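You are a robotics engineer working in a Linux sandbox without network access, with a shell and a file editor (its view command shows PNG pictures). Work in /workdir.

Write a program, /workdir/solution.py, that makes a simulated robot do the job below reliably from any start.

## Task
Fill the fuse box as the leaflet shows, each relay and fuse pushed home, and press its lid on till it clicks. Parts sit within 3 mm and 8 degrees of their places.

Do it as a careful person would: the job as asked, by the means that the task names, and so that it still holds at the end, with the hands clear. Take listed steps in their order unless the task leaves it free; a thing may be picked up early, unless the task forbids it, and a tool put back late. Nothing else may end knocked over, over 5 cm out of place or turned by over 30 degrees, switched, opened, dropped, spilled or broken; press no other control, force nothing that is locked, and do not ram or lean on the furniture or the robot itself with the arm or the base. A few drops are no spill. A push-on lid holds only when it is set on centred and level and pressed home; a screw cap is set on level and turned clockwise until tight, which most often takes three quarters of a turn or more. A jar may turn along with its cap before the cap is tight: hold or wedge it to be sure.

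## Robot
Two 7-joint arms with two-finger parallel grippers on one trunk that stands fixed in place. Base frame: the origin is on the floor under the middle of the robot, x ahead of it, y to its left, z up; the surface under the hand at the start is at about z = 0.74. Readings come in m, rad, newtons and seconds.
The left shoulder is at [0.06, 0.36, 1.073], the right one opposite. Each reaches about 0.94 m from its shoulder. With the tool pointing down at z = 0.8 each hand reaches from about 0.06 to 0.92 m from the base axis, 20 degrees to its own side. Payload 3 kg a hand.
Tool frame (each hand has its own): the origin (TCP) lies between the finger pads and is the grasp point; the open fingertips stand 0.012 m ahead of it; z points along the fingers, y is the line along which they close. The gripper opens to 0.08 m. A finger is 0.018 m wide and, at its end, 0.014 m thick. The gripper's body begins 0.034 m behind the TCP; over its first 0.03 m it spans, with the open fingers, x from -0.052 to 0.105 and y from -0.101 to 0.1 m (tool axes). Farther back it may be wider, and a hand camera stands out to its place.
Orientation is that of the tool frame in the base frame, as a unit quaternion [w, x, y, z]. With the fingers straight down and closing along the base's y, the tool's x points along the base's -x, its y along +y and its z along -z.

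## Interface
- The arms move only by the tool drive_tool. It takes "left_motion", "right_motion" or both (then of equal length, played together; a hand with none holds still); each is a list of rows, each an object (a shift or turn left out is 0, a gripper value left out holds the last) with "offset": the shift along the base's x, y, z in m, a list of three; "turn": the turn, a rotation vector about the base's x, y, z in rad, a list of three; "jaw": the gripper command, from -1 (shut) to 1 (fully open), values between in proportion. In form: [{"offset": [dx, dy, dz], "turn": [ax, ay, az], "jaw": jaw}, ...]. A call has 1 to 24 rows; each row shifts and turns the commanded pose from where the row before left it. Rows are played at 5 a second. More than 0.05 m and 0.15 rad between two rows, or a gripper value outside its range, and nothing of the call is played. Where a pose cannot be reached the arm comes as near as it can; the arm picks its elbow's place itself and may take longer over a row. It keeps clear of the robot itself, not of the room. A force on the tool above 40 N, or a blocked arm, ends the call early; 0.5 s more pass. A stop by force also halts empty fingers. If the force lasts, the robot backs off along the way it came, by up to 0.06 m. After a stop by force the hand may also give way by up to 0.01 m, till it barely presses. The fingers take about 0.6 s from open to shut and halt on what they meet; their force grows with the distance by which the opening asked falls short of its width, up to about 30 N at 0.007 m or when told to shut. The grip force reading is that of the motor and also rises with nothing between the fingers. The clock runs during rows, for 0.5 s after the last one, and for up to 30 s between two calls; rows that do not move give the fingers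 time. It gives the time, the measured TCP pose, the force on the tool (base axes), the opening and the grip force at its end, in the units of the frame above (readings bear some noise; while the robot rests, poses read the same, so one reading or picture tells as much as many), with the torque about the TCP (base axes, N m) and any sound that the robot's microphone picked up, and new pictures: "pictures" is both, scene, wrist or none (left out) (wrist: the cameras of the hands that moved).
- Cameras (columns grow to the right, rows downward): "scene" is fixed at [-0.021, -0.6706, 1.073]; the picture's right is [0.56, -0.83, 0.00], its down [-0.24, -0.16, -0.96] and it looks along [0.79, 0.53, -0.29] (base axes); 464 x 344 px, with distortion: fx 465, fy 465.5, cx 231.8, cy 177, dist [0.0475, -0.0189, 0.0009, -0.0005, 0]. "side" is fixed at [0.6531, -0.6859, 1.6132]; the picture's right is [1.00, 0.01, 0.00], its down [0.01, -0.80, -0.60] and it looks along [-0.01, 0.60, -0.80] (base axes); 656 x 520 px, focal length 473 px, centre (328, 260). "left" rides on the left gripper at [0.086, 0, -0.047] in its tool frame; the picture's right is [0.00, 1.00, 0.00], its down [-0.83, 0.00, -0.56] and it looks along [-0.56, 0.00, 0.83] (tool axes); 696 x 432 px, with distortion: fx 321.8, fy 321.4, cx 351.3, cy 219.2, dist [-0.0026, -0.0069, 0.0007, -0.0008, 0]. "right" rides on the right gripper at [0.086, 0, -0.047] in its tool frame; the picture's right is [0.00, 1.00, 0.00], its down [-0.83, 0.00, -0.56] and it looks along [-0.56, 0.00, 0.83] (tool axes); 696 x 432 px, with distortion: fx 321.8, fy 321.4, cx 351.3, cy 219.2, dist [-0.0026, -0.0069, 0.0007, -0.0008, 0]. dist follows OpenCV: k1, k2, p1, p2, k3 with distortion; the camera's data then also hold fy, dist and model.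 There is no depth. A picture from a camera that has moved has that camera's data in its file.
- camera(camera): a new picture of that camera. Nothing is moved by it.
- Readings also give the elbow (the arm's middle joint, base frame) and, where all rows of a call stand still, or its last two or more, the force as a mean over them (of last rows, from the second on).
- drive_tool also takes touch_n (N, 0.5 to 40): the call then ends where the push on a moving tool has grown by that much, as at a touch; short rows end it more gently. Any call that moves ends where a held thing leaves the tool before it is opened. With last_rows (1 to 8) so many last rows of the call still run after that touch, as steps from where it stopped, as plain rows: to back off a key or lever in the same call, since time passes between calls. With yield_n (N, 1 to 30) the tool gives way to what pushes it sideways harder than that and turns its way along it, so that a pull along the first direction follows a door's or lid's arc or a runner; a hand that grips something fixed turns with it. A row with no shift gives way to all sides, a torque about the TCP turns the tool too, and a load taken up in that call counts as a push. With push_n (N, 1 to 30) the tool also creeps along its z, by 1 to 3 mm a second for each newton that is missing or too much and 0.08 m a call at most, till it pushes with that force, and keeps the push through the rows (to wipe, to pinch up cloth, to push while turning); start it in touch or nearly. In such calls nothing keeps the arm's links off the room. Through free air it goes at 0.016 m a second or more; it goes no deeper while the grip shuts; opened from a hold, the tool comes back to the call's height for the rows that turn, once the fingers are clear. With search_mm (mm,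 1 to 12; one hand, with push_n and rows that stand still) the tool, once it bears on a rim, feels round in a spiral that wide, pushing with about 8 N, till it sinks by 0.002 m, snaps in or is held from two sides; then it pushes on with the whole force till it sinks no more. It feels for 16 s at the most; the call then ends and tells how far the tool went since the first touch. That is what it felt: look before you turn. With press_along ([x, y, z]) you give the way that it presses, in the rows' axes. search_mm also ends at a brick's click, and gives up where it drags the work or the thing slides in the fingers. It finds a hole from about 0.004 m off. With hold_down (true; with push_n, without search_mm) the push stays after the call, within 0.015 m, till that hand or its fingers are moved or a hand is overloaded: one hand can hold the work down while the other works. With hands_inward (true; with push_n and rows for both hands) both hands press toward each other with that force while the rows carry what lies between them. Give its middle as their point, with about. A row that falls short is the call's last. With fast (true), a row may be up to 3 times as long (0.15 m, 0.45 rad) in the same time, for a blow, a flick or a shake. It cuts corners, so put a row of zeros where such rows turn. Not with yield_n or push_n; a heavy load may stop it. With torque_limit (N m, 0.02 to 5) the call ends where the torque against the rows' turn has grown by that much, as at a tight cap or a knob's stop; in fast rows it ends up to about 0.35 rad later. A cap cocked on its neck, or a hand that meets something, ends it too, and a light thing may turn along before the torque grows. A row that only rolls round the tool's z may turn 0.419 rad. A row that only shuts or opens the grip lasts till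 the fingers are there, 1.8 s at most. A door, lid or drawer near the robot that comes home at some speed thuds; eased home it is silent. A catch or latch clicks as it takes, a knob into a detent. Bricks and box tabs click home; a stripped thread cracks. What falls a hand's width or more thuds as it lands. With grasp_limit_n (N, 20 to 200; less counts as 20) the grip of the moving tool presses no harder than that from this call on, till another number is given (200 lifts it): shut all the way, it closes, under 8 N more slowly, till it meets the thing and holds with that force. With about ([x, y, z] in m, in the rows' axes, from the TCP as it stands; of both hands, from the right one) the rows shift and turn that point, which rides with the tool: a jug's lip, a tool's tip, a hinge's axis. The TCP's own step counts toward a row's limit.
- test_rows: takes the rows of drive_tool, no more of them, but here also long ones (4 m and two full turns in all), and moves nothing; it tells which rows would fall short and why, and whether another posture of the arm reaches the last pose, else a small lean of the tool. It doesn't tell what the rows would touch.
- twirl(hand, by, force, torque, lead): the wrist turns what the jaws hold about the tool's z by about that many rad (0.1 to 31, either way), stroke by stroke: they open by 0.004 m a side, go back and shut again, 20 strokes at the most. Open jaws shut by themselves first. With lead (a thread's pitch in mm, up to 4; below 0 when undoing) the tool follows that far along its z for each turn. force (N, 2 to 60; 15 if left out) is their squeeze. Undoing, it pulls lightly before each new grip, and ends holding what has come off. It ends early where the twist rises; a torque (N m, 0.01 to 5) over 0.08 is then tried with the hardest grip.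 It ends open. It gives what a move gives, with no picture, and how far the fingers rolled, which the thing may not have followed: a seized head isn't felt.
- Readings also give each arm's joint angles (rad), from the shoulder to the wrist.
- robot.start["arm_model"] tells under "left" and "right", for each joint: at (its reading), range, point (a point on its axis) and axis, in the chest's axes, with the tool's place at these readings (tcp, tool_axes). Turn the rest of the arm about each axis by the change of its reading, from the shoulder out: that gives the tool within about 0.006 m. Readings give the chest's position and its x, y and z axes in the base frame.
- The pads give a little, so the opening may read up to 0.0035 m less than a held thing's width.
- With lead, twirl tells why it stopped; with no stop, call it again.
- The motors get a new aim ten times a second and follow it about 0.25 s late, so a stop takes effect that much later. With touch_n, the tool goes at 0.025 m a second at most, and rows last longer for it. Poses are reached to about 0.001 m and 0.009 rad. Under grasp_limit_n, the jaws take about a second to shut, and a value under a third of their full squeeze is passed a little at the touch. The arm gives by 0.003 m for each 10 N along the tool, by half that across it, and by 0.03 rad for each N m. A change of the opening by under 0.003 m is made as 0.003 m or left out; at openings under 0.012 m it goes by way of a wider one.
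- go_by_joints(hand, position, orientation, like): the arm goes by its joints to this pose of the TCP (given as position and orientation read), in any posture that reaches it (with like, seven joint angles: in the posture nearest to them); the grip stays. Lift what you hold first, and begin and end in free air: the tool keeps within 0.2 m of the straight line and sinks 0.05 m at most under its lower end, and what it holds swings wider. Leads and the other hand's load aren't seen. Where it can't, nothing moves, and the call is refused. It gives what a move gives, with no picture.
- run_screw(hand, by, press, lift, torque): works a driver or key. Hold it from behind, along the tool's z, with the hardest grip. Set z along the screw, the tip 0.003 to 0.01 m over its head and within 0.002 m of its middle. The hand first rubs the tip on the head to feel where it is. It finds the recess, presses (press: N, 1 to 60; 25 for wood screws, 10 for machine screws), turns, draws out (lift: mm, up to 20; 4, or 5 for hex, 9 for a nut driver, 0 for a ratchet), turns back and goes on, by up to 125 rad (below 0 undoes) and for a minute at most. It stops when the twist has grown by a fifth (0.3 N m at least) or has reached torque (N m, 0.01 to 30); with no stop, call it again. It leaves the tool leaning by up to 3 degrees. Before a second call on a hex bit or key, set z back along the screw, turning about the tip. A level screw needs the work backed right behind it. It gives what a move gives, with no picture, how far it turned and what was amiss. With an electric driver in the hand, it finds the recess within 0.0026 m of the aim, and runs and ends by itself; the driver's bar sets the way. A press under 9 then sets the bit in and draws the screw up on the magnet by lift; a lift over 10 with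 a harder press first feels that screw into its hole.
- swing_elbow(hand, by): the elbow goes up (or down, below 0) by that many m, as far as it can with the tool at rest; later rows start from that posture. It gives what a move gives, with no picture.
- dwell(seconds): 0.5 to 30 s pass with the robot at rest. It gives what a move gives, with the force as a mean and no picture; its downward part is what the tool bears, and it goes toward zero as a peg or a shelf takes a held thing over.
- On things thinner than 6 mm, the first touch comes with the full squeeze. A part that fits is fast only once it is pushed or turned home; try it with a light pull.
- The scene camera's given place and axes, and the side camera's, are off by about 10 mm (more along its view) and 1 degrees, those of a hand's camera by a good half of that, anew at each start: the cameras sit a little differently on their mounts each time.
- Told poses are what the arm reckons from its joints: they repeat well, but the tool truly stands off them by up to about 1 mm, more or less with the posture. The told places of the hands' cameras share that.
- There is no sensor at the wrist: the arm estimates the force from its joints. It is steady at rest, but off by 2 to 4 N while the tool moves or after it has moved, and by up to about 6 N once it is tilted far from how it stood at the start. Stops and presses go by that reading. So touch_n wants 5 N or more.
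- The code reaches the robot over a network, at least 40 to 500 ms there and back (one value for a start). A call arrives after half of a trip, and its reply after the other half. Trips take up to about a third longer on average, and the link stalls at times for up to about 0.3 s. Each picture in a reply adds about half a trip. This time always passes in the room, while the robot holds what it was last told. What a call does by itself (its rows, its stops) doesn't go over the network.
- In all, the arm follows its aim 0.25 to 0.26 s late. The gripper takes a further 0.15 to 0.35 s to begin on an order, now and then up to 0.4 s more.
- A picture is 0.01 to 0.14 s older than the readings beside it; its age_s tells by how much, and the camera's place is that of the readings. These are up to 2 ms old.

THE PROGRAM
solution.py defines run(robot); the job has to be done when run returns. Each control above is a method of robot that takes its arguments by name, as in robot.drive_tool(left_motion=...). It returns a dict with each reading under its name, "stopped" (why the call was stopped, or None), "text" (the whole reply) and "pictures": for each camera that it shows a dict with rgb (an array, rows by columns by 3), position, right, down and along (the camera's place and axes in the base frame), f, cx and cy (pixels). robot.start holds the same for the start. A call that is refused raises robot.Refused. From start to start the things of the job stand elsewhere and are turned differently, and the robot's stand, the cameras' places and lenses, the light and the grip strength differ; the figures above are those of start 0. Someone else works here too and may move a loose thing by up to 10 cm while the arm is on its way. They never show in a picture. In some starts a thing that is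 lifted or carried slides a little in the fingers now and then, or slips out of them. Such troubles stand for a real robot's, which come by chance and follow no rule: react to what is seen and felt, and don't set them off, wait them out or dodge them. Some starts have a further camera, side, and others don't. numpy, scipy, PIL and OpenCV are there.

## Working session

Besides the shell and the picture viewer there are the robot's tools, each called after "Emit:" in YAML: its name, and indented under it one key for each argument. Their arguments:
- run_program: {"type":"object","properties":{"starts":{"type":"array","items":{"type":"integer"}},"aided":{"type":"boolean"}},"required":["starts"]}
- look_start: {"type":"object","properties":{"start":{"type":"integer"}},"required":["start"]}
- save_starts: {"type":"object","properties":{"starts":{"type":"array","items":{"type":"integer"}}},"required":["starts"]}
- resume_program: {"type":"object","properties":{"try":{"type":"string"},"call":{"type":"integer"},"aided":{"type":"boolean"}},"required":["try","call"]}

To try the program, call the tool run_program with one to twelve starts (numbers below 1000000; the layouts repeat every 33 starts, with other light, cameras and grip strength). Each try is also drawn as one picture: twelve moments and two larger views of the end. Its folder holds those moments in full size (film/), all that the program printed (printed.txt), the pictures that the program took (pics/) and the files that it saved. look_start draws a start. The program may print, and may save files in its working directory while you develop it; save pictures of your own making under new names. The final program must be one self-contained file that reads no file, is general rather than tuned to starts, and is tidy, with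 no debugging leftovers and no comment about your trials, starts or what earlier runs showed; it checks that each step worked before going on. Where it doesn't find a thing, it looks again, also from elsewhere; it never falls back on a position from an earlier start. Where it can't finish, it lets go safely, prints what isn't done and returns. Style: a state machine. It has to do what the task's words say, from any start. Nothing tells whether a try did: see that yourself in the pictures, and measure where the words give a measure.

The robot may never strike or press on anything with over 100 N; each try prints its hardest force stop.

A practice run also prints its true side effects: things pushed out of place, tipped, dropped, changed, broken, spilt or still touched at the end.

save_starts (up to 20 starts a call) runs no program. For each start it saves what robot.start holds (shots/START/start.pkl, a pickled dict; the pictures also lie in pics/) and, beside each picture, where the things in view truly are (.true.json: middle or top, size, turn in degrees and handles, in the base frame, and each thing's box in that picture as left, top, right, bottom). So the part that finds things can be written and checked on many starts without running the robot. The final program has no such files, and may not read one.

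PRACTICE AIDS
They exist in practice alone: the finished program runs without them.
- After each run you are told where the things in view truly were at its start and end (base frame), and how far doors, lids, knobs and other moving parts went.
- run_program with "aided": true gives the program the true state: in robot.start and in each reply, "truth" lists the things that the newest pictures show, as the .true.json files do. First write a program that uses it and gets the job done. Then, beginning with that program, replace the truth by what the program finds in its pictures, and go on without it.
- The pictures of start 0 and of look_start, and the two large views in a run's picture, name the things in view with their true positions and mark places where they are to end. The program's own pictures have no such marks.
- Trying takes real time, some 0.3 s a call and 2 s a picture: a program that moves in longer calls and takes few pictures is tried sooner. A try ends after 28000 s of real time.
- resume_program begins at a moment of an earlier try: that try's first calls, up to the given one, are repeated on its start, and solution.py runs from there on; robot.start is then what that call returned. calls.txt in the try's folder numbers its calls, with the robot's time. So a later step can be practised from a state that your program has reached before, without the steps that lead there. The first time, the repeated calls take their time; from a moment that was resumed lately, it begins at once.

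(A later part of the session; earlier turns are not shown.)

```bash
cd /workdir && cat src/h_job.py
```

```text
# ------------------------------------------------------- the state machine

class State(Enum):
    FIND_BOX = auto()
    CALIBRATE = auto()
    SURVEY = auto()
    CHOOSE = auto()
    SEARCH = auto()
    MAKE_ROOM = auto()
    APPROACH = auto()
    DRAG = auto()
    PICK = auto()
    PUT_DOWN = auto()
    HAND_OVER = auto()
    INSERT = auto()
    PRESS_PART = auto()
    FIND_LID = auto()
    TAKE_LID = auto()
    SET_LID = auto()
    PRESS_LID = auto()
    RECOVER = auto()
    LEAVE = auto()
    DONE = auto()


HOVER = 0.06
EMPTY = 5 * MM          # fingers that shut to less than this hold nothing
PLAIN_GRASP = 8         # the cost up to which a grasp is preferred to dragging the part clear
PARKED = {hand: Pose((0.37, 0.6 * SIDE[hand], 0.98), pointing_down(-SIDE[hand] * 20 * DEG)) for hand in HANDS}
WHOLE_BENCH = (-0.35, 0.44), (-0.6, 0.6)
NEAR_STANDS = [(-0.22, 0.33, 0.3, 0, 0), (-0.02, 0.36, 0.28, -90, -25), (-0.02, 0.1, 0.28, -90, -25),
               (-0.24, 0.13, 0.26, 0, -20)]
FAR_STANDS = [(0.05, 0.3, 0.25, 0, 0), (0.1, 0.45, 0.25, -45, 0)]


class Job:
    """Each state is a method of the same name that does one step, checks it and names the next state."""

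    def __init__(self, robot):
        self.arms, self.scene = Arms(robot), None
        self.views, self.tries, self.given_up = [], Counter(), set()
        self.socket = self.part = self.grasp = None     # the work in hand; no part means the lid
        self.holder = self.held = None                  # which hand holds it, and its pose in that hand
        self.lost_at = self.lid_left_at = None
        self.lid_on = False

    def run(self):
        state = State.FIND_BOX
        while state is not State.DONE:
            log('==', state.name, self.arms.reading['clock'], self.socket)  #dev
            checkpoint(self, state)  #dev
            try:
                state = getattr(self, state.name.lower())()
            except (Interrupted, self.arms.robot.Refused):
                say('INT', state.name, NCALL[0], str(sys.exc_info()[1]).split('): ')[-1][:30])  #dev
                state = State.DONE if state is State.LEAVE and not self.again("leave", 2) else State.RECOVER
        self.report()

    def again(self, what, limit):
        """Counts a try at something and tells whether it is still within the limit."""
        self.tries[what] += 1
        return self.tries[what] <= limit

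    def report(self):
        missing = [str(socket) for socket in SOCKETS if not self.scene or socket not in self.scene.seated]
        undone = [f"the {name} is not in" for name in missing] + ["the lid is not on"] * (not self.lid_on)
        print("Not done: " + "; ".join(undone) if undone else "All parts are pushed home and the lid is on.")

    # Moving about

    def load(self, hand):
        if hand != self.holder:
            return NO_LOAD
        return (self.part.kind.bulk if self.part else LID.blocks).at(self.held)

    def travel(self, hand, goal, opening=None):
        other = OTHER[hand]
        obstacles = (self.scene.obstacles(self.part if self.holder else None)
                     + hand_blocks(self.arms.aim(other), self.arms.opening(other), self.load(other)))
        widest = max(self.arms.opening(hand), opening or 0)
        route = plan_route(hand, self.arms.aim(hand), goal, widest, self.load(hand), obstacles, self.scene.deck)
        self.arms.go(hand, *route, opening=opening)
        if self.holder and self.arms.opening(self.holder) < EMPTY:
            raise Interrupted("the hand is empty")

    def park(self, hand):
        if np.linalg.norm(self.arms.aim(hand).p - PARKED[hand].p) > 0.02:
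            self.travel(hand, PARKED[hand])
        if self.arms.twist(hand) > 0.8:
            self.arms.unwind(hand)

    def send(self, hand, goal, opening=None):
        """Takes a hand somewhere once the other one is out of the way."""
        self.park(OTHER[hand])
        if self.arms.twist(hand) > 1.4 and hand != self.holder:
            self.park(hand)
        self.travel(hand, goal, opening)

    def descend(self, grasp, beyond=0.0):
        """Lowers a hand gently onto a grasp. Tells how far above it the hand has ended."""
        hand = grasp.hand
        self.send(hand, grasp.pose.moved(EZ * (HOVER - 15 * MM)), grasp.opening)
        self.arms.settle(hand, grasp.pose.moved(EZ * 27 * MM))
        self.arms.feel(hand, EZ * (grasp.pose.p[2] - beyond - self.arms.pose(hand).p[2]), 6)
        log('descend', (self.arms.pose(hand).p - grasp.pose.p) / MM, self.arms.reading['stopped'])  #dev
        return self.arms.pose(hand).p[2] - grasp.pose.p[2]

    def press(self, hand, spot):
        """Presses on a spot with the shut fingertips. Tells whether that clicked, and how high the spot then is."""
        pose = Pose(spot + EZ * TIP, inserting_axes(hand, self.scene.deck))
        self.descend(Grasp(hand, pose, 0, 0, False, 0), 4 * MM)
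        clicked = self.arms.push_down(hand, 25 * MM)
        height = self.arms.pose(hand).p[2] - pose.p[2]
        self.arms.rise(hand, HOVER)
        say('PRESS', clicked, round(height / MM, 1))  #dev
        return clicked, height

    # Looking about

    def look_from(self, hand, pose, opening=None):
        self.arms.go(hand, pulled_in(hand, pose), opening=opening)
        self.views.append(self.arms.look(hand))
        return self.views[-1]

    def look_over(self, hand, stands):
        """Pictures from above, each with the camera at (x, y, z) from the deck and the tool at (yaw, pitch)."""
        for x, y, z, yaw, pitch in stands:
            axes = pointing_down(yaw * SIDE[hand] * DEG, pitch * DEG)
            self.look_from(hand, Pose(self.scene.deck.p + vec(x, y * SIDE[hand], z) - axes @ TOLD_MOUNT.p, axes))

    def look_round(self, target, distance):
        """Pictures of a place from three sides."""
        hand = min(HANDS, key=lambda h: np.linalg.norm(target - SHOULDER[h]))
        self.views, obstacles = [], self.scene.obstacles()
        for yaw, pitch in ((0, -15), (-70, -10), (45, -5)):
            pose = pulled_in(hand, aimed_at(target, pointing_down(SIDE[hand] * yaw * DEG, pitch * DEG), distance))
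            pose.p[0] = max(pose.p[0], 0.36)
            while clearance(pose, obstacles, FULL_OPENING) < 0.02:
                pose = pose.moved(vec(-0.01, 0, 0.005))
            self.send(hand, pose, FULL_OPENING)
            self.views.append(self.arms.look(hand))

    def look_everywhere(self):
        self.views = []
        for hand in HANDS:
            self.send(hand, PARKED[hand], FULL_OPENING)
            self.look_over(hand, NEAR_STANDS + FAR_STANDS + [(-0.15, 0.05, 0.25, -30, -5), (-0.28, 0.2, 0.28, 0, -30)])

    def find_box(self):
        if not self.again("box", 3):
            return State.LEAVE
        pitch, yaw = ((12, 25), (0, 35), (20, 10))[self.tries["box"] - 1]
        self.arms.follow({hand: [Pose((0.42, 0.2 * SIDE[hand], 1.06), pointing_down(-SIDE[hand] * yaw * DEG, pitch * DEG))]
                          for hand in HANDS})
        self.views = [self.arms.look(hand) for hand in HANDS]
        score, _, deck = max((rough_box(view, (0.63, 0, 0.79), (0.15, 0.25)) for view in self.views), key=lambda m: m[0])
        self.scene = Scene(deck)
        log('box', score, deck.p)  #dev
        return State.CALIBRATE if score > 0.12 else State.FIND_BOX

    def calibrate(self):
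        """Each hand looks over its half of the bench, and at the box from five sides."""
        rough, solved = self.scene.deck, {}
        self.arms.follow({hand: [PARKED[hand]] for hand in HANDS})
        for hand in HANDS:
            side, sightings = SIDE[hand], []
            self.look_over(hand, NEAR_STANDS)
            for yaw, pitch, roll, opening in ((0, 5, 0, 0.08), (40, -15, 0, 0.05), (-45, -10, -20, 0.05),
                                              (-90, 10, 0, 0.08), (-90, -20, 0, 0.08)):
                axes = pointing_down(yaw * side * DEG, pitch * DEG) @ rot(EX * roll * side * DEG)
                view = self.look_from(hand, aimed_at(rough.p, axes, 0.21), opening)
                _, guess, deck = rough_box(view, rough.p, (0.04, 0.04))
                camera = camera_over_deck(view, guess)
                if camera:
                    sightings.append((view, camera))
            self.arms.go(hand, self.arms.aim(hand).moved(EZ * 0.05), PARKED[hand])
            if len(sightings) < 3:
                return State.FIND_BOX
            solved[hand] = solve_mount(sightings, deck)
        decks = [deck for _, _, deck in solved.values()]
        self.scene = Scene(flat_pose(*np.mean([deck.p for deck in decks], 0), np.mean([deck.yaw for deck in decks])))
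        for hand, (told_mount, mount, deck) in solved.items():
            self.arms.mounting[hand] = told_mount, mount, self.scene.deck.p - deck.p
            self.arms.bias[hand] = self.scene.deck.p - deck.p
        for view in self.views:
            view.place(*self.arms.mounting[view.hand])
        log('deck', self.scene.deck.p, self.scene.deck.yaw, self.arms.bias)  #dev
        return State.SURVEY

    def survey(self):
        scene = self.scene
        self.look_over("right", FAR_STANDS)
        scene.leaflet = find_leaflet(self.views, scene.bench, scene.screen())
        if not scene.leaflet and self.again("leaflet", 1):
            self.look_everywhere()
            return State.SURVEY
        scene.lid = find_lid(self.views, scene.bench, scene.screen(lid=False))
        self.note_parts(*WHOLE_BENCH)
        log('parts', len(scene.loose), scene.leaflet is not None, scene.lid is not None, sum(p.awkward for p in scene.loose))  #dev
        return State.CHOOSE

    def note_parts(self, xs, ys):
        """Adds the lacking parts that the newest pictures show to the scene."""
        scene = self.scene
        found = find_parts(self.views, scene.bench, scene.screen(), xs, ys, self.open_sockets(), scene.loose)
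        scene.loose += found
        for part in found:
            part.awkward = not plan_pick(part, HANDS, scene.obstacles(part) + scene.in_time_seated(part.kind), PLAIN_GRASP)
        return found

    def search(self):
        """Looks for lacking parts: round the place where one was last seen, or else everywhere."""
        if self.lost_at is None:
            self.look_everywhere()
            found = self.note_parts(*WHOLE_BENCH)
        else:
            self.look_round(self.lost_at, 0.28)
            x, y, _ = self.scene.bench.into(self.lost_at)
            found = self.note_parts((max(x - 0.22, WHOLE_BENCH[0][0]), x + 0.22), (y - 0.22, y + 0.22))
        for part in found:
            part.just_found = True
        say('FOUND', self.lost_at is None, [(p.colour, p.kind.name[:3], round(p.score, 2), (p.middle / MM).round().astype(int).tolist(), p.pose.R[2].round(1).tolist()) for p in found])  #dev
        for view in self.views: keep('search', self, found[0].pose if found else None, view)  #dev
        self.lost_at = None
        return State.CHOOSE

    # The parts

    def open_sockets(self):
        return [socket for socket in SOCKETS if socket not in self.scene.seated and socket not in self.given_up]

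    def givers(self, part):
        return givers_for(next(socket for socket in self.open_sockets() if part.suits(socket)), self.scene.deck)

    def plan(self, parts):
        """The part that is easiest to get at, and how: by a plain grasp, by a drag, or by any grasp."""
        scene = self.scene

        def pick(part, dearest):
            fumbled = self.tries["pick", part] >= 2 and dearest == PLAIN_GRASP
            return None if fumbled else plan_pick(part, self.givers(part), scene.obstacles(part), dearest)

        for planner in (lambda part: pick(part, PLAIN_GRASP),
                        lambda part: plan_part_drag(part, scene.obstacles(part), scene.floor),
                        lambda part: pick(part, math.inf)):
            options = [(part, grasp) for part in parts if (grasp := planner(part))]
            if options:
                return min(options, key=lambda option: option[1].cost + 10 * (not option[1].direct))
        return parts[0], None

    def choose(self):
        """Takes up the leaflet's next socket; but first the parts that a fuller box would shut in."""
        sockets = self.open_sockets()
        if not sockets:
            self.part = None
            return State.LEAVE if self.given_up else State.FIND_LID
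        self.socket = sockets[0]
        wanted = [part for part in self.scene.loose if any(part.suits(socket) for socket in sockets)]
        parts = [part for part in wanted if part.awkward]
        if not (parts and self.again("clearing", 40)):
            parts = [part for part in wanted if part.suits(self.socket)]
            if not (self.again(self.socket, 14) and (parts or self.again(("search", self.socket), 2))):
                self.given_up.add(self.socket)
                return State.CHOOSE
        if not parts:
            return State.SEARCH
        self.part, self.grasp = self.plan(parts)
        return State.APPROACH if self.grasp else State.MAKE_ROOM

    def make_room(self):
        """No hand gets at the part, so what lies next to it is moved away."""
        scene, middle = self.scene, self.part.middle
        say('ROOM', self.part.colour, self.part.kind.name)  #dev

        def lid_distance(lid):
            return LID.blocks.at(lid).distances(middle).min()

        if scene.lid and 0.015 < lid_distance(scene.lid) < 0.1 and self.again(("lid from", self.part), 1):
            self.grasp = plan_lid_drag(scene, lambda lid: lid_distance(lid) > lid_distance(scene.lid) + 0.06)
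            if self.grasp:
                self.part = None
                return State.DRAG
        neighbours = [part for part in scene.loose if np.linalg.norm(part.middle - middle) < 0.09
                      and not part.awkward and part is not self.part]
        if neighbours and self.again(("room for", self.part), 3):
            min(neighbours, key=lambda part: np.linalg.norm(part.middle - middle)).awkward = True
        elif self.part.awkward:
            self.part.awkward = False
        else:
            return self.lose_part(middle)
        return State.CHOOSE

    def lose_part(self, place):
        if self.part in self.scene.loose:
            self.scene.loose.remove(self.part)
        self.lost_at, self.holder = vec(*place[:2], self.scene.floor + 0.01), None
        return State.SEARCH

    def approach(self):
        """Stands the hand over the part and makes sure of it with a close look."""
        scene, part = self.scene, self.part
        for _ in range(2):
            planned = self.grasp
            self.send(planned.hand, planned.pose.moved(EZ * HOVER), planned.opening)
            seen = find_again(part, self.arms.look(planned.hand), scene.bench, scene.screen() + scene.parts_but(part))
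            keep('near', self, (seen or part).pose)  #dev
            if seen is None and not part.just_found:
                say('UNSEEN', NCALL[0])  #dev
                return self.lose_part(part.middle)
            if seen is None:
                break
            log('seen %.2f' % seen.score, (seen.middle - part.middle) / MM, rotvec_of(seen.pose.R @ part.pose.R.T) / DEG, seen.middle)  #dev
            part.pose, part.views = seen.pose, seen.views
            self.grasp = self.plan([part])[1]
            if self.grasp is None:
                return State.CHOOSE
            if self.grasp.hand == planned.hand and np.linalg.norm(self.grasp.pose.p - planned.pose.p) < 15 * MM:
                break
        part.just_found = False
        return State.DRAG if self.grasp.end else State.PICK

    def drag(self):
        """Presses a fingertip on the part, or on the lid, and draws it over the mat."""
        arms, grasp, hand = self.arms, self.grasp, self.grasp.hand
        touching = -4 * MM < self.descend(grasp, 7 * MM) < 5 * MM
        start = arms.pose(hand)
        if touching:
            goal = arms.aim(hand).moved(1.1 * (grasp.end.p - grasp.pose.p))
            arms.follow({hand: [Pose(goal.p, grasp.end.R)]}, step=5 * MM, push_n=7, press_along=[0, 0, -1])
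        spot = start.of(EZ * TIP)
        shift = (arms.pose(hand).of(EZ * TIP) - spot) * (0.9, 0.9, 0)
        motion = flat_pose(*spot + shift, 0.9 * Pose(R=arms.pose(hand).R @ start.R.T).yaw) @ Pose(-spot)
        say('DRAG', self.part and self.part.kind.name[:3], touching, ((grasp.end.p - grasp.pose.p) / MM).round()[:2], (shift / MM).round()[:2], round(grasp.cost))  #dev
        arms.rise(hand, HOVER)
        if not self.part:
            self.scene.lid = motion @ self.scene.lid
            return State.FIND_LID
        self.part.pose, self.part.views = motion @ self.part.pose, []
        self.tries["pick", self.part] = 0
        return self.lose_part(self.part.middle)

    def pick(self):
        arms, grasp, part, hand = self.arms, self.grasp, self.part, self.grasp.hand
        log('grasp', hand, grasp.direct, '%.1f' % grasp.cost, grasp.width, grasp.opening, np.array(lean_and_yaw(hand, grasp.pose)[0]) / DEG)  #dev
        if self.descend(grasp) > 3.5 * MM:
            say('BLOCKED', NCALL[0])  #dev
            arms.rise(hand, HOVER)
            self.tries["pick", part] += 1
            part.views = []
            return State.CHOOSE
        self.held = between_pads(part.kind, arms.pose(hand).inv() @ part.pose)
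        self.holder = hand
        arms.set_opening(hand, 0)
        arms.go(hand, arms.aim(hand).moved(EZ * 10 * MM), arms.aim(hand).moved(EZ * HOVER), step=0.02)
        if arms.opening(hand) < EMPTY:
            say('EMPTY', NCALL[0])  #dev
            return self.lose_part(part.middle)
        ready = grasp.direct and abs(arms.opening(hand) - grasp.width) < 3 * MM
        return State.HAND_OVER if ready and part.suits(self.socket) else State.PUT_DOWN

    def put_down(self):
        """Lays the held part on the free mat in front of the box."""
        arms, hand, part, scene = self.arms, self.holder, self.part, self.scene
        opening = min(arms.opening(hand) + 10 * MM, FULL_OPENING)
        pose = plan_put_down(hand, arms.aim(hand), part, self.held, opening, self.givers(part), scene)
        self.send(hand, pose.moved(EZ * HOVER))
        arms.go(hand, pose.moved(EZ * 15 * MM))
        arms.feel(hand, EZ * (pose.p[2] - arms.pose(hand).p[2]), 6)
        log('put', pose.p, (arms.pose(hand).p - pose.p) / MM, arms.reading['stopped'])  #dev
        part.pose = laid_on(scene.floor, part.kind, arms.pose(hand) @ self.held)
        part.views, part.awkward, self.holder = [], False, None
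        arms.set_opening(hand, opening)
        arms.rise(hand, HOVER)
        return State.CHOOSE

    def check_hold(self, likely):
        """Measures how the part sits between the fingers, and tells whether it showed. One picture says
        little about the distance, so a shift along the likely way wins unless another fits far better."""
        view = self.arms.look(self.holder)
        held, score = fit_held(self.part, self.held, view, likely)
        slid, slid_score = fit_held(self.part, held, view, (3, 0.5, 4, 0, 10, 0))
        log('held %.2f' % score, (held.p - self.held.p) / MM, rotvec_of(held.R @ self.held.R.T) / DEG, 'free %.2f' % slid_score, (slid.p - self.held.p) / MM, rotvec_of(slid.R @ self.held.R.T) / DEG, self.arms.opening(self.holder))  #dev
        keep('held', self, self.held)  #dev
        if slid_score > score + 0.12:
            say('SLID', NCALL[0])  #dev
            held, score = slid, slid_score
        if score > 0.4:
            self.held = between_pads(self.part.kind, held)
        return score > 0.4

    def hand_over(self):
        """The other hand takes the part by its head, which turns it upright."""
        arms, giver, part, deck = self.arms, self.holder, self.part, self.scene.deck
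        taker, kind = OTHER[giver], part.kind
        self.send(giver, Pose(deck.p * (1, 0, 1) + vec(-0.19, 0, 0.06), pointing_down(-SIDE[giver] * 90 * DEG)))
        plan = self.check_hold((2, 0.3, 0.7, 0, 1, 0)) and plan_handover(giver, kind, self.held, deck)
        if not plan:
            say('NOHAND', NCALL[0])  #dev
            return State.PUT_DOWN
        offer, take, taken = plan
        opening, stand_off = kind.size[0] + 8 * MM, Pose((-0.05, 0, -0.06))
        arms.go(giver, offer)
        self.travel(taker, take @ stand_off, opening)
        view = arms.look(taker)
        expected = arms.pose(giver) @ offer.inv() @ take @ taken
        offered = fit_offered(part, expected, view, hand_blocks(arms.pose(giver), arms.opening(giver), NO_LOAD))
        log('offered', expected.into(offered.p) / MM, rotvec_of(expected.R.T @ offered.R) / DEG)  #dev
        keep('offer', self, view.tool.inv() @ offered)  #dev
        take = offered @ taken.inv()
        arms.settle(taker, take @ Pose(-EZ * 18 * MM))
        touched = arms.feel(taker, take.p - arms.pose(taker).p, 8)
        taken = between_pads(kind, arms.pose(taker).inv() @ offered)
        log('take', take.into(arms.pose(taker).p) / MM, touched)  #dev
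        if touched or abs(arms.set_opening(taker, 0) - kind.size[0]) > 2 * MM:
            say('NOTAKE', NCALL[0], touched, arms.opening(taker))  #dev
            arms.set_opening(taker, opening)
            arms.go(taker, take @ Pose(-EZ * 0.06))
            return State.PUT_DOWN
        arms.set_opening(giver, arms.opening(giver) + 12 * MM)
        self.holder, self.held = taker, taken
        arms.go(taker, take @ Pose(-EZ * 0.045))
        arms.go(giver, offer.moved(vec(0, 0.12 * SIDE[giver], 0.05)))
        return State.INSERT

    def insert(self):
        arms, hand, part, deck = self.arms, self.holder, self.part, self.scene.deck
        kind, axes, seat = part.kind, inserting_axes(hand, deck), deck @ self.socket.place
        self.send(hand, Pose(vec(deck.p[0] - 0.17, 0.03 * SIDE[hand], deck.p[2] + 0.06), axes))
        if not self.check_hold((0.3, 0.3, 2.5, 0, 0.5, 0)) or self.held.R[2, 2] > -math.cos(12 * DEG):
            say('BADHOLD', NCALL[0])  #dev
            return State.PUT_DOWN
        home = max((pose @ self.held.inv() for pose in kind.equals(seat)), key=lambda pose: np.trace(pose.R.T @ axes))
        contacts, start = kind.contact_mm * MM, home.moved(EZ * (kind.contact_mm + 4) * MM)
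        start = start.moved(dev_offset(self))  #dev
        self.travel(hand, home.moved(EZ * 0.055))
        arms.settle(hand, start, self.held.of(-EZ * contacts))
        t0, p0 = arms.reading['clock'], arms.pose(hand).p - home.p  #dev
        snapped = arms.feel_in(hand)
        proud = arms.pose(hand).p[2] - home.p[2]
        log('IN', self.socket, hand, snapped, p0 / MM, (arms.pose(hand).p - home.p) / MM, arms.force(hand), '%.1f' % (arms.reading['clock'] - t0))  #dev
        if not snapped and proud > contacts - 3 * MM:
            say('MISS', NCALL[0], self.socket.colour, kind.name[:3], round(proud / MM, 1))  #dev
            arms.go(hand, home.moved(EZ * 0.055))
            return State.INSERT if self.again(("insert", part), 1) else State.PUT_DOWN
        snapped = snapped or arms.push_down(hand, 18 * MM)
        arms.set_opening(hand, kind.size[0] + 4 * MM)
        self.holder, part.pose = None, seat
        arms.rise(hand, HOVER)
        return self.seat_part() if snapped else State.PRESS_PART

    def seat_part(self):
        self.scene.loose.remove(self.part)
        self.scene.seated[self.socket] = self.part
        return State.CHOOSE

    def press_part(self):
        """The part went into its socket but did not snap, so the fingertips press on its head."""
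        hand = min(HANDS, key=lambda h: np.linalg.norm(self.arms.pose(h).p - self.part.middle))
        clicked, height = self.press(hand, self.part.pose.of(EZ * self.part.kind.size[2]))
        return self.seat_part() if clicked or abs(height) < 1.5 * MM else self.lose_part(self.part.middle)

    # The lid

    def find_lid(self):
        """Looks closely at the lid where it was, or else everywhere, and plans how to get it."""
        scene = self.scene
        if not self.again("lid", 14):
            return State.LEAVE
        last = self.lid_left_at or scene.lid
        if last:
            self.look_round(vec(*last.p[:2], scene.floor + LID_TOP), 0.3)
        else:
            self.look_everywhere()
        scene.lid = find_lid(self.views, scene.bench, scene.screen(lid=False), self.lid_left_at)
        for view in self.views: keep('lid', self, scene.lid, view)  #dev
        log('lid', scene.lid and (scene.lid.p, scene.lid.yaw / DEG))  #dev
        self.lid_left_at = None
        if self.open_sockets():
            return State.CHOOSE
        if not scene.lid:
            return State.FIND_LID
        on_box = scene.bench.inv() @ scene.lid
        if (np.all(np.abs(on_box.p - EZ * LID_SEAT) < 3 * MM) and abs(wrap(on_box.yaw, math.pi)) < 2 * DEG
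                and self.again("press lid", 2)):
            return State.PRESS_LID
        self.grasp = plan_lid_grasp(scene.lid, scene)
        if self.grasp:
            return State.TAKE_LID
        nearer = np.linalg.norm(scene.lid.p - SHOULDER["right"]) - 0.025
        self.grasp = (plan_lid_drag(scene, lambda lid: plan_lid_grasp(lid, scene))
                      or plan_lid_drag(scene, lambda lid: np.linalg.norm(lid.p - SHOULDER["right"]) < nearer))
        return State.DRAG if self.grasp else State.FIND_LID

    def take_lid(self):
        arms, scene, grasp, hand = self.arms, self.scene, self.grasp, self.grasp.hand
        self.send(hand, grasp.pose.moved(EZ * HOVER), grasp.opening)
        lid, score = fit_lid(scene.lid, [arms.look(hand)], scene.screen(lid=False), [(3, 3, 0.3, 0, 0, 1)])
        log('lid near', score, (lid.p - scene.lid.p) / MM)  #dev
        keep('lid', self, lid)  #dev
        moved = score < 0.25 or np.linalg.norm(lid.p - scene.lid.p) > 4 * MM
        if moved and self.again("lid moved", 2) or self.descend(grasp) > 4 * MM:
            say('LIDMOVED', NCALL[0])  #dev
            arms.go(hand, grasp.pose.moved(EZ * HOVER))
            return State.FIND_LID
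        held = arms.pose(hand).inv() @ scene.lid
        if abs(arms.set_opening(hand, 0) - grasp.width) > 4 * MM:
            arms.set_opening(hand, grasp.opening)
            arms.rise(hand, HOVER)
            return State.FIND_LID
        held = held.moved(-EY * held.of(EZ * HANDLE_TOP)[1])
        grasp.end = grasp.end @ grasp.pose.inv() @ scene.lid @ held.inv()
        self.holder, self.held, scene.lid = hand, held, None
        arms.go(hand, arms.aim(hand).moved(EZ * 10 * MM), arms.aim(hand).moved(EZ * 0.09), step=0.02)
        return State.SET_LID

    def set_lid(self):
        """Lowers the lid level over the parts, and pushes it down by its handle."""
        arms, hand, home = self.arms, self.holder, self.grasp.end
        self.send(hand, home.moved(EZ * HOVER))
        arms.look(hand)  #dev
        keep('lid', self, arms.pose(hand) @ self.held)  #dev
        arms.feel(hand, -EZ * (HOVER - 20 * MM), 8)
        if arms.pose(hand).p[2] < home.p[2] + 25 * MM:
            arms.settle(hand, home.moved(EZ * 16 * MM), self.held.p)
            arms.feel(hand, -EZ * 16 * MM, 8)
            clicked = arms.push_down(hand, 22 * MM)
            self.lid_on = clicked and arms.pose(hand).p[2] < home.p[2] + 5 * MM
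        say('LID', self.lid_on, ((arms.pose(hand).p - home.p) / MM).round(1))  #dev
        arms.set_opening(hand, self.grasp.opening)
        self.scene.lid = self.lid_left_at = arms.pose(hand) @ self.held
        self.holder = None
        arms.rise(hand, HOVER)
        return State.LEAVE if self.lid_on else State.FIND_LID

    def press_lid(self):
        """The lid sits on the box but has not clicked, so the fingertips press on its handle."""
        spot = self.scene.bench.of(EZ * (LID_SEAT + HANDLE_TOP))
        clicked, height = self.press(min(HANDS, key=lambda h: np.linalg.norm(spot - SHOULDER[h])), spot)
        self.lid_on, self.lid_left_at = clicked and height < 2 * MM, self.scene.lid
        return State.LEAVE if self.lid_on else State.FIND_LID

    # When a move was cut short, and at the end

    def recover(self):
        arms = self.arms
        if not self.again("recover", 30):
            return State.LEAVE
        for hand in HANDS:
            arms.ordered[hand] = arms.told(hand)
        if self.holder and arms.opening(self.holder) < EMPTY:
            fallen = arms.pose(self.holder) @ self.held
            if self.part:
                return self.lose_part(fallen.p)
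            self.holder, self.lid_left_at = None, fallen
        for hand in HANDS:
            if np.linalg.norm(arms.pose(hand).p - PARKED[hand].p) > 0.02:
                arms.follow({hand: [pulled_in(hand, arms.pose(hand).moved(EZ * 0.03))]})
        if not self.tries["box"] or not self.scene or not self.scene.loose + list(self.scene.seated):
            return State.FIND_BOX
        if self.holder:
            return State.PUT_DOWN if self.part else State.SET_LID
        return State.LEAVE if self.lid_on else State.CHOOSE

    def leave(self):
        """Sets down what a hand may still hold, and takes both hands away."""
        if self.holder:
            self.arms.feel(self.holder, -EZ * 0.2, 6)
            self.arms.set_opening(self.holder, self.arms.opening(self.holder) + 10 * MM)
            hand, self.holder = self.holder, None
            self.arms.rise(hand, HOVER)
        for hand in HANDS:
            self.park(hand)
        return State.DONE


def run(robot):
    Job(robot).run()
```

```bash
cd /workdir && cat src/f_arms.py src/g_plan.py
```

```text
# --------------------------------------------------------------- the arms

SHOULDER = {hand: vec(0.06, 0.36 * SIDE[hand], 1.073) for hand in HANDS}
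FULL_OPENING = 0.08
EASY_POSTURE = [-0.4, -0.35, -0.2, 2.7, -0.1, 0.8, -0.9]


def arm_state(hand, pose):
    """Distance from shoulder to wrist, and the last joint's angle, at a tool pose."""
    away = pose.into(SHOULDER[hand]) + EZ * 0.207
    stretch = math.hypot(math.hypot(away[0], away[1]) - 0.088, away[2])
    roll = wrap(SIDE[hand] * math.atan2(away[1], away[0]) + 45 * DEG) - 45 * DEG
    return stretch, roll


def in_reach(hand, pose, slack=0.0):
    stretch, roll = arm_state(hand, pose)
    return 0.28 < stretch < 0.705 - slack and -195 * DEG < roll < 103 * DEG


def lean_and_yaw(hand, pose):
    """A tool's axes as a lean from straight down and a yaw inside the wrist's range."""
    axis = np.cross(-EZ, pose.R[:, 2])
    lean = unit(axis) * math.atan2(np.linalg.norm(axis), -pose.R[2, 2])
    yaw = Pose(R=rot(-lean) @ pose.R @ pointing_down().T).yaw
    away = pose.p - SHOULDER[hand]
    middle = math.atan2(away[1], away[0]) - SIDE[hand] * 45 * DEG
    return lean, middle + wrap(yaw - middle)


def glide(hand, start, end, step=0.045, turn=0.135):
    """Poses from start (left out) to end, never turning through the wrist's stop."""
    (lean0, yaw0), (lean1, yaw1) = lean_and_yaw(hand, start), lean_and_yaw(hand, end)
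    if np.linalg.norm(rotvec_of(end.R @ start.R.T)) < 20 * DEG:
        yaw1 = yaw0 + wrap(yaw1 - yaw0)
    lean0, lean1 = rot(-EZ * yaw0) @ lean0, rot(-EZ * yaw1) @ lean1
    swing = math.hypot(np.linalg.norm(lean1 - lean0), yaw1 - yaw0) * 1.05
    count = max(1, math.ceil(max(np.linalg.norm(end.p - start.p) / step, swing / turn)))
    while True:
        poses = [Pose(start.p + (end.p - start.p) * t,
                      rot(EZ * (yaw0 + (yaw1 - yaw0) * t)) @ rot(lean0 + (lean1 - lean0) * t) @ pointing_down())
                 for t in np.arange(1, count + 1) / count]
        if all(np.linalg.norm(rotvec_of(b.R @ a.R.T)) < 0.148 for a, b in zip([start] + poses, poses)):
            return poses
        count += 1


class Interrupted(Exception):
    """A move through free air did not get to its end."""


class Arms:
    """The robot's controls, in the frame that the calibrated cameras measure in."""

    def __init__(self, robot):
        self.robot, self.reading = robot, robot.start
        self.mounting = {hand: (TOLD_MOUNT, TOLD_MOUNT, np.zeros(3)) for hand in HANDS}
        self.bias = {hand: np.zeros(3) for hand in HANDS}
        self.ordered = {hand: self.told(hand) for hand in HANDS}
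        self.clicks = 0

    def told(self, hand):
        w, x, y, z = self.reading[hand + "_orientation"]
        return Pose(self.reading[hand + "_position"], Rotation.from_quat([x, y, z, w]).as_matrix())

    def pose(self, hand):
        return self.told(hand).moved(self.bias[hand])

    def aim(self, hand):
        return self.ordered[hand].moved(self.bias[hand])

    def opening(self, hand):
        return self.reading[hand + "_gripper_width"]

    def force(self, hand):
        return np.array(self.reading[hand + "_force"], float)

    def look(self, hand):
        picture = self.robot.camera(camera=hand)["pictures"][hand]
        view = View(picture, hand, self.opening(hand)).place(*self.mounting[hand])
        self.bias[hand] = view.tool.p - self.told(hand).p
        return view

    def play(self, motions, **options):
        self.reading = self.robot.drive_tool(**{hand + "_motion": rows for hand, rows in motions.items()}, **options)
        heard = str(self.reading.get("heard", ""))
        self.clicks += "snap" in heard or "click" in heard
        return self.reading["stopped"]

    def follow(self, paths, opening=None, step=0.045, **options):
        """Leads each hand through its list of poses. Returns why it stopped early, if it did."""
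        motions = {}
        for hand, path in paths.items():
            stops = [self.aim(hand)] + path
            poses = stops[:1] + [pose for a, b in zip(stops, stops[1:]) for pose in glide(hand, a, b, step)]
            motions[hand] = [{"offset": (b.p - a.p).tolist(), "turn": rotvec_of(b.R @ a.R.T).tolist()}
                             for a, b in zip(poses, poses[1:])]
            if opening is not None:
                motions[hand][0]["jaw"] = jaw_command(opening)
        length = max(len(rows) for rows in motions.values())
        motions = {hand: rows + [{}] * (length - len(rows)) for hand, rows in motions.items()}
        stopped = None
        for first in range(0, length, 24):
            stopped = stopped or self.play({h: rows[first:first + 24] for h, rows in motions.items()}, **options)
        for hand, path in paths.items():
            if not stopped and np.linalg.norm(self.pose(hand).p - path[-1].p) > 25 * MM:
                stopped = "fell short"
            self.ordered[hand] = self.told(hand) if stopped or "push_n" in options else path[-1].moved(-self.bias[hand])
        return stopped

    def go(self, hand, *path, **options):
        stopped = self.follow({hand: list(path)}, **options)
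        if stopped:
            raise Interrupted(stopped)

    def rise(self, hand, height, **options):
        self.go(hand, self.aim(hand).moved(EZ * height), **options)

    def settle(self, hand, goal, point=EZ * TIP):
        """Goes to a pose, and makes up for the arm's error till a point in the hand is where it belongs."""
        self.go(hand, goal)
        for _ in range(3):
            miss = goal.of(point) - self.pose(hand).of(point)
            if np.linalg.norm(miss * (1, 1, 0.4)) < 0.6 * MM:
                break
            self.go(hand, self.aim(hand).moved(miss))

    def feel(self, hand, shift, force):
        """Moves slowly by a shift, unless the tool meets something. Tells whether it did."""
        return bool(self.follow({hand: [self.aim(hand).moved(shift)]}, step=3 * MM, touch_n=force))

    def feel_in(self, hand):
        """Feels round with the held part for the socket under it and pushes it in. Tells whether it snapped."""
        clicks = self.clicks
        self.play({hand: [{}] * 5}, push_n=26, search_mm=5, press_along=[0, 0, -1])
        log('   ', self.reading['stopped'], self.reading['text'][self.reading['text'].find('search'):][:300])  #dev
        self.ordered[hand] = self.told(hand)
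        return self.clicks > clicks

    def push_down(self, hand, travel):
        """Pushes on step by step till there is a click, or a firm resistance. Tells whether it clicked."""
        clicks = self.clicks
        for _ in range(math.ceil(travel / (2.5 * MM))):
            stopped = self.follow({hand: [self.aim(hand).moved(-EZ * 2.5 * MM)]}, step=1.3 * MM)
            if stopped or self.clicks > clicks or self.force(hand)[2] > 32:
                break
        self.follow({hand: [self.pose(hand)]})
        return self.clicks > clicks

    def twist(self, hand):
        """How far the upper arm is wound round; the arm picks that by itself as it goes."""
        return abs(self.reading[hand + "_joint angles"][2])

    def unwind(self, hand):
        """Brings the elbow back up. The hand has to stand in free air."""
        goal = self.ordered[hand]
        x, y, z, w = Rotation.from_matrix(goal.R).as_quat().tolist()
        try:
            self.reading = self.robot.go_by_joints(hand=hand, position=goal.p.tolist(), orientation=[w, x, y, z],
                                                   like=EASY_POSTURE)
        except self.robot.Refused as refusal:  #dev
            say('REFUSED', refusal)  #dev
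        except self.robot.Refused:
            return
        self.ordered[hand] = self.told(hand)
        log('unwind', hand, self.reading[hand + "_joint angles"], (self.told(hand).p - goal.p) / MM, self.reading['stopped'])  #dev

    def set_opening(self, hand, opening):
        self.play({hand: [{"jaw": jaw_command(opening)}]})
        return self.opening(hand)


def jaw_command(opening):
    return float(np.clip(2 * opening / FULL_OPENING - 1, -1, 1))


def aimed_at(target, axes, distance):
    """The tool pose with these axes whose camera has the target a little above its middle."""
    sight = TOLD_MOUNT.of(vec(0, -0.09, 1) * distance)
    return Pose(target - axes @ sight, axes)


def pulled_in(hand, pose):
    """The pose, brought toward the shoulder as far as the arm's reach demands."""
    while arm_state(hand, pose)[0] > 0.695:
        pose = pose.moved(unit((SHOULDER[hand] - pose.p) * (1, 1, 0)) * 0.01)
    return pose


# ---------------------------------------------------------------- planning

class Scene:
    """What is known to stand on the bench."""

    def __init__(self, deck):
        self.deck, self.leaflet, self.lid = deck, None, None
        self.loose, self.seated = [], {}

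    @property
    def bench(self):
        return self.deck @ Pose(-EZ * DECK_HEIGHT)

    @property
    def floor(self):
        return self.deck.p[2] - DECK_HEIGHT

    def screen(self, lid=True):
        """The large things, behind which a part may be hidden."""
        blocks = (BOX + HOLDERS + CORNERS + BINS).at(self.bench)
        if self.leaflet:
            blocks += LEAFLET.at(self.leaflet)
        if self.lid and lid:
            blocks += LID.blocks.at(self.lid).grown(4 * MM)
        return Blocks.join([blocks] + [part.bulk for part in self.seated.values()])

    def in_time_seated(self, kind):
        """What will stand on the deck by the end of the leaflet's step for a kind of part."""
        return Blocks.join(socket.kind.bulk.at(self.deck @ socket.place) for socket in SOCKETS
                           if KINDS.index(socket.kind) <= KINDS.index(kind))

    def parts_but(self, part):
        return Blocks.join(other.bulk for other in self.loose if other is not part)

    def obstacles(self, but=None, lid=True):
        blocks = self.screen(lid) + (MAT + PLATES + BOLTS).at(self.bench) + self.parts_but(but)
        return blocks + LEAFLET.at(self.leaflet).grown(8 * MM) if self.leaflet else blocks


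@dataclass
class Grasp:
    hand: str
    pose: Pose       # of the tool
    width: float     # of the thing between the fingers
    opening: float   # of the fingers on their way in
    direct: bool     # whether the other hand can take the part over from it
    cost: float
    end: Pose = None  # of the tool, once a thing is dragged clear or the lid is on


def clearance(pose, obstacles, inner, outer=None):
    """The least gap between a hand and the obstacles; the palm is to keep a little farther off."""
    return (fingers(inner, outer) + PALM.grown(2.5 * MM)).at(pose).gaps(obstacles).min()


def reaches(hand, pose, rise=0.06, slack=0.0):
    return pose.p[1] * SIDE[hand] > -0.26 and all(in_reach(hand, pose.moved(EZ * up), slack) for up in (0, rise))


def tool_axes(closing, ahead):
    closing = unit(closing)
    ahead = unit(ahead - closing * (ahead @ closing))
    return np.array([np.cross(closing, ahead), closing, ahead]).T


def direct_poses(kind, pose):
    """Grasps from above, by the sides of the housing's foot, with the camera over the contacts."""
    up = np.abs(pose.R[2]).argmax()
    if up == 2 or abs(pose.R[2, up]) < math.cos(12 * DEG):
        return
    top = pose.R[:, up] * np.sign(pose.R[2, up])
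    axes = tool_axes(np.cross(top, pose.R[:, 2]), -top)
    deepest = min(kind.size[up] - 2.2 * MM, 21 * MM)
    for less in vec(0, 1, 2) * MM:
        place = pose.of(EZ * kind.giver_mm * MM) + top * (kind.size[up] / 2 - deepest + less + TIP)
        yield less / MM, Pose(place, axes), kind.size[1 - up], 0.0


def other_poses(kind, pose, dearest):
    """All sorts of grasps of a part, each as (cost, tool pose, width, further room it needs)."""
    size, up = kind.size, np.abs(pose.R[2]).argmax()
    top = pose.R[:, up] * np.sign(pose.R[2, up])
    for across in (axis for axis in range(3) if axis != up):
        along, middle = 3 - up - across, pose.of(kind.middle)
        width, least_bite, handicap = size[across], min(7 * MM, size[up] - 4 * MM), 0
        if across == 2:
            middle = middle - pose.R[:, 2] * kind.contact_mm * MM / 2
            width, least_bite, handicap = width + kind.contact_mm * MM, size[up] / 2 + 1.5 * MM, 4
        deepest = min(size[up] - 2.2 * MM, 21 * MM)
        bites = np.linspace(deepest, least_bite, 1 + math.ceil(max(deepest - least_bite, 0) / (2.5 * MM)))
        for sign, pitch, skew, roll, slide in itertools.product(
                (1, -1), (0, 15, -15, -30, -42, -52), range(-44, 45, 11), (0, 12, -12), (0, 0.25, -0.25)):
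            cost = handicap + abs(pitch) / 12 + abs(skew) / 5 + abs(roll) / 2.5 + abs(slide) * 10
            if skew and roll or abs(skew) > 15 and slide or cost > dearest:
                continue
            axes = rot(top * skew * DEG) @ tool_axes(sign * pose.R[:, across], -top)
            axes = axes @ rot(EY * -pitch * DEG) @ rot(EX * roll * DEG)
            sunk = TIP * math.cos(pitch * DEG) + 9 * MM * abs(math.sin(pitch * DEG))
            sunk -= width / 2 * abs(math.sin(roll * DEG))
            room = (width * (1 / math.cos(skew * DEG) - 1) + size[up] * abs(math.sin(roll * DEG))
                    + min(size[along], 19 * MM) * abs(math.tan(skew * DEG)))
            for bite in bites:
                place = middle + pose.R[:, along] * slide * size[along] + top * (size[up] / 2 - bite + sunk)
                yield cost + 4 * (deepest - bite) / deepest, Pose(place, axes), width, room


def cheapest_grasp(poses, hands, obstacles, direct):
    """The best of the grasps that a hand reaches without touching anything else, or None."""
    best = None
    for cost, pose, width, room in sorted(poses, key=lambda item: item[0]):
        if best and cost >= best.cost:
            break
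        able = [hand for hand in hands if reaches(hand, pose)]
        for margin in vec(6, 4, 2.5) * MM if able else ():
            opening = min(width + room + 2 * margin, FULL_OPENING)
            gap = clearance(pose, obstacles, width, opening)
            if gap > 1 * MM and opening > width + room + 4 * MM:
                hand = min(able, key=lambda h: arm_state(h, pose)[0])
                total = cost + (6 - margin / MM) * 0.7 + 2 * max(2 - gap / MM, 0)
                if best is None or total < best.cost:
                    best = Grasp(hand, pose, width, opening, direct, total)
                break
    return best


def inserting_axes(hand, deck):
    """The fingers close from front to back, and the camera stands on the hand's own side."""
    return pointing_down(deck.yaw - SIDE[hand] * 90 * DEG)


def givers_for(socket, deck):
    """The hands whose fellow reaches a socket."""
    place = deck.of(socket.place.p + EZ * 22 * MM)
    return [OTHER[hand] for hand in HANDS if reaches(hand, Pose(place, inserting_axes(hand, deck)), 0.07)]


def plan_pick(part, givers, obstacles, dearest):
    """A grasp from which the part can be handed over, else one by which it can be moved, else None."""
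    kind, near = part.kind, obstacles[obstacles.distances(part.middle) < 0.3]
    return (cheapest_grasp(direct_poses(kind, part.pose), givers, near, True)
            or cheapest_grasp(other_poses(kind, part.pose, dearest), HANDS, near, False))


NO_LOAD = Blocks.join([])


def hand_blocks(pose, opening, load):
    return Blocks.join([fingers(opening), PALM, load]).at(pose)


def plan_route(hand, start, goal, opening, load, obstacles, deck):
    """Poses from one place in free air to another: straight if that is clear, else higher, else by the front."""
    best = (-np.inf, None)
    ends = min(hand_blocks(pose, opening, load).gaps(obstacles).min() for pose in (start, goal))
    for by_front, lift in itertools.product((False, True), (None, 0.0, 0.05, 0.12)):
        level = max(start.p[2], goal.p[2]) + (lift or 0)
        first, last = (Pose((*pose.p[:2], level), pose.R) for pose in (start, goal))
        front = vec(max(deck.p[0] - 0.12, 0.5), np.clip((start.p[1] + goal.p[1]) / 2, -0.35, 0.35), level)
        path = [first, *([Pose(front, start.R), Pose(front, goal.R)] if by_front else []), last, goal]
        path = [goal] if lift is None else path
        path = [b for a, b in zip([start] + path, path)
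                if np.linalg.norm(b.p - a.p) > 0.1 * MM or not np.allclose(a.R, b.R, atol=1e-3)] or [goal]
        poses = [pose for a, b in zip([start] + path, path) for pose in glide(hand, a, b, 0.025)]
        gap = Blocks.join(hand_blocks(pose, opening, load) for pose in poses).gaps(obstacles).min()
        gap -= max(max(arm_state(hand, pose)[0] for pose in poses) - 0.715, 0)
        if gap >= min(20 * MM, ends - 1 * MM):
            return path
        best = max(best, (gap, path), key=lambda item: item[0])
    return best[1]


def laid_on(floor, kind, pose):
    """The pose in which a part comes to rest on a level surface, on the face that is nearest to lying flat."""
    up = np.abs(pose.R[2]).argmax()
    axis = np.cross(pose.R[:, up] * np.sign(pose.R[2, up]), EZ)
    axes = rot(unit(axis) * math.asin(min(np.linalg.norm(axis), 1))) @ pose.R
    level = Pose(pose.of(kind.middle) - axes @ kind.middle, axes)
    return level.moved(EZ * (floor - kind.bulk.at(level).corners()[..., 2].min()))


def plan_put_down(hand, tool, part, held, opening, givers, scene):
    """A tool pose that lays a held part on a free spot from which a giver can take it directly.
    A part that is held upright is leant over, so that it tips onto its side."""
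    kind, obstacles = part.kind, scene.obstacles(part)
    standing = obstacles[obstacles.corners()[..., 2].max(1) > scene.floor + 1 * MM]
    axes = laid_on(0, kind, tool @ held).R
    grip = Pose(R=pointing_down(0, -55 * DEG) if abs(axes[2, 2]) > 0.5 else axes @ held.R.T)
    lowest = min(kind.bulk.at(grip @ held).corners()[..., 2].min(),
                 hand_blocks(grip, opening, NO_LOAD).corners()[..., 2].min() - 1 * MM)
    options, yaw = [], lean_and_yaw(hand, tool)[1]
    for x, y, turn in itertools.product(np.arange(-0.27, -0.13, 0.025), np.arange(-0.3, 0.31, 0.03), range(0, 360, 20)):
        pose = flat_pose(scene.deck.p[0] + x, y, scene.floor - lowest, turn * DEG) @ grip
        if reaches(hand, pose):
            cost = np.linalg.norm(pose.p - tool.p) + 0.04 * abs(lean_and_yaw(hand, pose)[1] - yaw) + 1.5 * abs(x + 0.2)
            options.append((cost + (not well_placed(hand, pose)), pose))
    options = [pose for _, pose in sorted(options, key=lambda item: item[0])]
    for room, pose in itertools.product((30 * MM, 15 * MM, 5 * MM), options):
        laid = laid_on(scene.floor, kind, pose @ held)
        if standing.distances(laid.of(kind.middle)).min() < room + 20 * MM:
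            continue
        picks = [pick for _, pick, _, _ in direct_poses(kind, laid)][:1]
        if (all(any(reaches(giver, pick) and well_placed(giver, pick) for giver in givers)
                and clearance(pick, standing, 0.045) > room / 3 for pick in picks)
                and clearance(pose, standing, opening) > room / 3):
            return pose
    return max(options, key=lambda pose: clearance(pose, standing, opening))


def well_placed(hand, pose):
    """Whether the wrist is well away from its stops and from the trunk."""
    stretch, roll = arm_state(hand, pose)
    return 0.3 < stretch < 0.68 and -165 * DEG < roll < 70 * DEG and pose.of(-EZ * 0.2)[0] > 0.28


def plan_handover(giver, kind, held, deck):
    """Poses of the giver and the taker, and the part's pose in the taker's hand; None if they would touch."""
    taker, side = OTHER[giver], SIDE[giver]
    place = vec(max(deck.p[0] - 0.175, 0.445), 0, deck.p[2] + 0.09)
    offer = Pose(place, rot(-EX * side * 45 * DEG) @ pointing_down(-side * 90 * DEG))
    width = 2 * np.abs(held.R[1]) @ kind.bulk.halves[0]
    giving = (fingers(width) + PALM).at(offer)
    options = []
    for higher, choice in itertools.product((0, 1.5, 3, 4.5), kind.equals(held)):
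        grip = Pose(EZ * (kind.taker_mm + higher) * MM, tool_axes(EX, -EZ))
        take = offer @ choice @ grip
        gap = (fingers(kind.size[0], kind.size[0] + 8 * MM) + PALM).at(take).gaps(giving).min()
        if gap > 0.5 * MM and well_placed(taker, take) and take.R[2, 2] < -0.4:
            cost = higher + 2 * abs(choice.R[1, 0]) + abs(arm_state(taker, take)[1] + 30 * DEG)
            options.append((cost, (offer, take, grip.inv())))
    return min(options, key=lambda item: item[0])[1] if options else None


def presses(spot, obstacles):
    """Ways to rest the shut fingertips, or one tip of the open hand, on a spot; the plainest first."""
    choices = itertools.product((0, 1, -1), range(-54, 37, 9), (0, 10, -10, 20, -20), range(0, 360, 10))
    for cost, finger, pitch, roll, yaw in sorted((3 * abs(c[0]) + abs(c[1]) / 12 + abs(c[2]) / 5, *c) for c in choices):
        axes, opening = pointing_down(yaw * DEG, pitch * DEG) @ rot(EX * roll * DEG), FULL_OPENING * abs(finger)
        aside = finger * (opening / 2 + 7 * MM) + np.sign(roll) * (7 if finger else 14) * MM
        pose = Pose(spot - axes @ vec(9 * MM * np.sign(pitch), aside, TIP), axes)
        able = [hand for hand in HANDS if reaches(hand, pose, slack=0.005)]
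        if able and clearance(pose, obstacles, opening) > 1.5 * MM:
            yield from (Grasp(hand, pose, 0, opening, False, 20 + cost) for hand in able)


def plan_drag(blocks, moves, obstacles, eased):
    """How a fingertip, pressed on a thing, draws it to where it can be grasped; or None.
    The moves are (spot, shift, turn), the best first; eased tells whether a motion is of use."""
    standing, ways = obstacles[obstacles.halves.max(1) < MAT.halves.max()], {}
    now = min(blocks.gaps(standing).min(), 2 * MM)
    for rub, (spot, shift, turn) in itertools.product((1 * MM, 5 * MM), moves):
        steps = [flat_pose(*spot + shift * t, turn * t) @ Pose(-spot) for t in np.linspace(1, 0, 8, endpoint=False)]
        if any(blocks.at(step).gaps(standing).min() < now - rub for step in steps) or not eased(steps[0]):
            continue
        if tuple(spot) not in ways:
            ways[tuple(spot)] = list(itertools.islice(presses(spot, obstacles), 150))
        for way in ways[tuple(spot)]:
            flat = way.opening == 0 and way.pose.R[2, 2] < -0.98
            if (flat or not turn) and all(reaches(way.hand, step @ way.pose, slack=0.005) and
                                          clearance(step @ way.pose, obstacles, way.opening) > 1.5 * MM for step in steps):
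                return replace(way, end=steps[0] @ way.pose)
    return None


def plan_part_drag(part, obstacles, floor):
    kind, near = part.kind, obstacles[obstacles.distances(part.middle) < 0.5]
    roomy = near.grown(vec(3, 3, 0) * MM)
    up = np.abs(part.pose.R[2]).argmax()
    spot = part.middle + part.pose.R[:, up] * np.sign(part.pose.R[2, up]) * kind.size[up] / 2
    moves = [(spot, rot(EZ * heading * DEG)[:, 0] * far, turn * DEG) for far, turn, heading in itertools.product(
        (0.02, 0.04, 0.065, 0.095, 0.13, 0.18), (0, 40, -40), range(0, 360, 15)) if heading % 30 == 0 or not turn]

    def eased(motion):
        return plan_pick(replace(part, pose=laid_on(floor, kind, motion @ part.pose)), HANDS, roomy, dearest=5)

    def way_home(move):
        return min(np.linalg.norm(spot + move[1] - SHOULDER[hand]) for hand in HANDS)

    onward = sorted((move for move in moves if not move[2] and np.linalg.norm(move[1]) < 0.1), key=way_home)
    return plan_drag(part.bulk, moves, near, eased) or plan_drag(part.bulk, onward, near, lambda motion: True)


def plan_lid_grasp(lid, scene):
    """A grasp of the lid's handle, which ends at the tool pose that seats the lid on the box; or None."""
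    obstacles = scene.obstacles(lid=False)
    choices = itertools.product(range(0, 360, 90), range(-36, 25, 4))
    for turn, pitch in sorted(choices, key=lambda c: abs(c[1]) + 40 * (c[0] % 180 == 0)):
        sunk = TIP * math.cos(pitch * DEG) + 9 * MM * abs(math.sin(pitch * DEG))
        grip = Pose(EZ * (LID_TOP + 3 * MM + sunk), pointing_down(turn * DEG, pitch * DEG))
        width = 2 * np.abs(grip.R[:, 1]) @ LID.blocks.halves[1]
        take, opening = lid @ grip, min(width + 20 * MM, FULL_OPENING)
        for hand, half_turn in itertools.product(HANDS, (0, math.pi)):
            give = scene.bench @ flat_pose(0, 0, LID_SEAT, half_turn) @ grip
            if (reaches(hand, take, 0.1, 0.015) and reaches(hand, give, 0.07, 0.015)
                    and clearance(take, obstacles + LID.blocks[:1].at(lid), width, opening) > 2 * MM
                    and clearance(give, obstacles, width, opening) > 5 * MM):
                return Grasp(hand, take, width, opening, True, 0, give)
    return None


def plan_lid_drag(scene, eased):
    """A drag of the lid, from near its edge and straight away from its middle, to a pose that eased accepts."""
    lid, moves = scene.lid, []
    for far, heading in itertools.product(np.arange(0.03, 0.17, 0.01), range(0, 360, 15)):
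        way = rot(EZ * heading * DEG)[:, 0]
        inset = np.min((LID.blocks.halves[0, :2] - 22 * MM) / np.maximum(np.abs(way[:2]), 1e-6))
        moves.append((lid.of(way * inset + EZ * LID_TOP), lid.R @ way * far, 0))
    return plan_drag(LID.blocks.at(lid), moves, scene.obstacles(lid=False), lambda motion: eased(motion @ lid))
```

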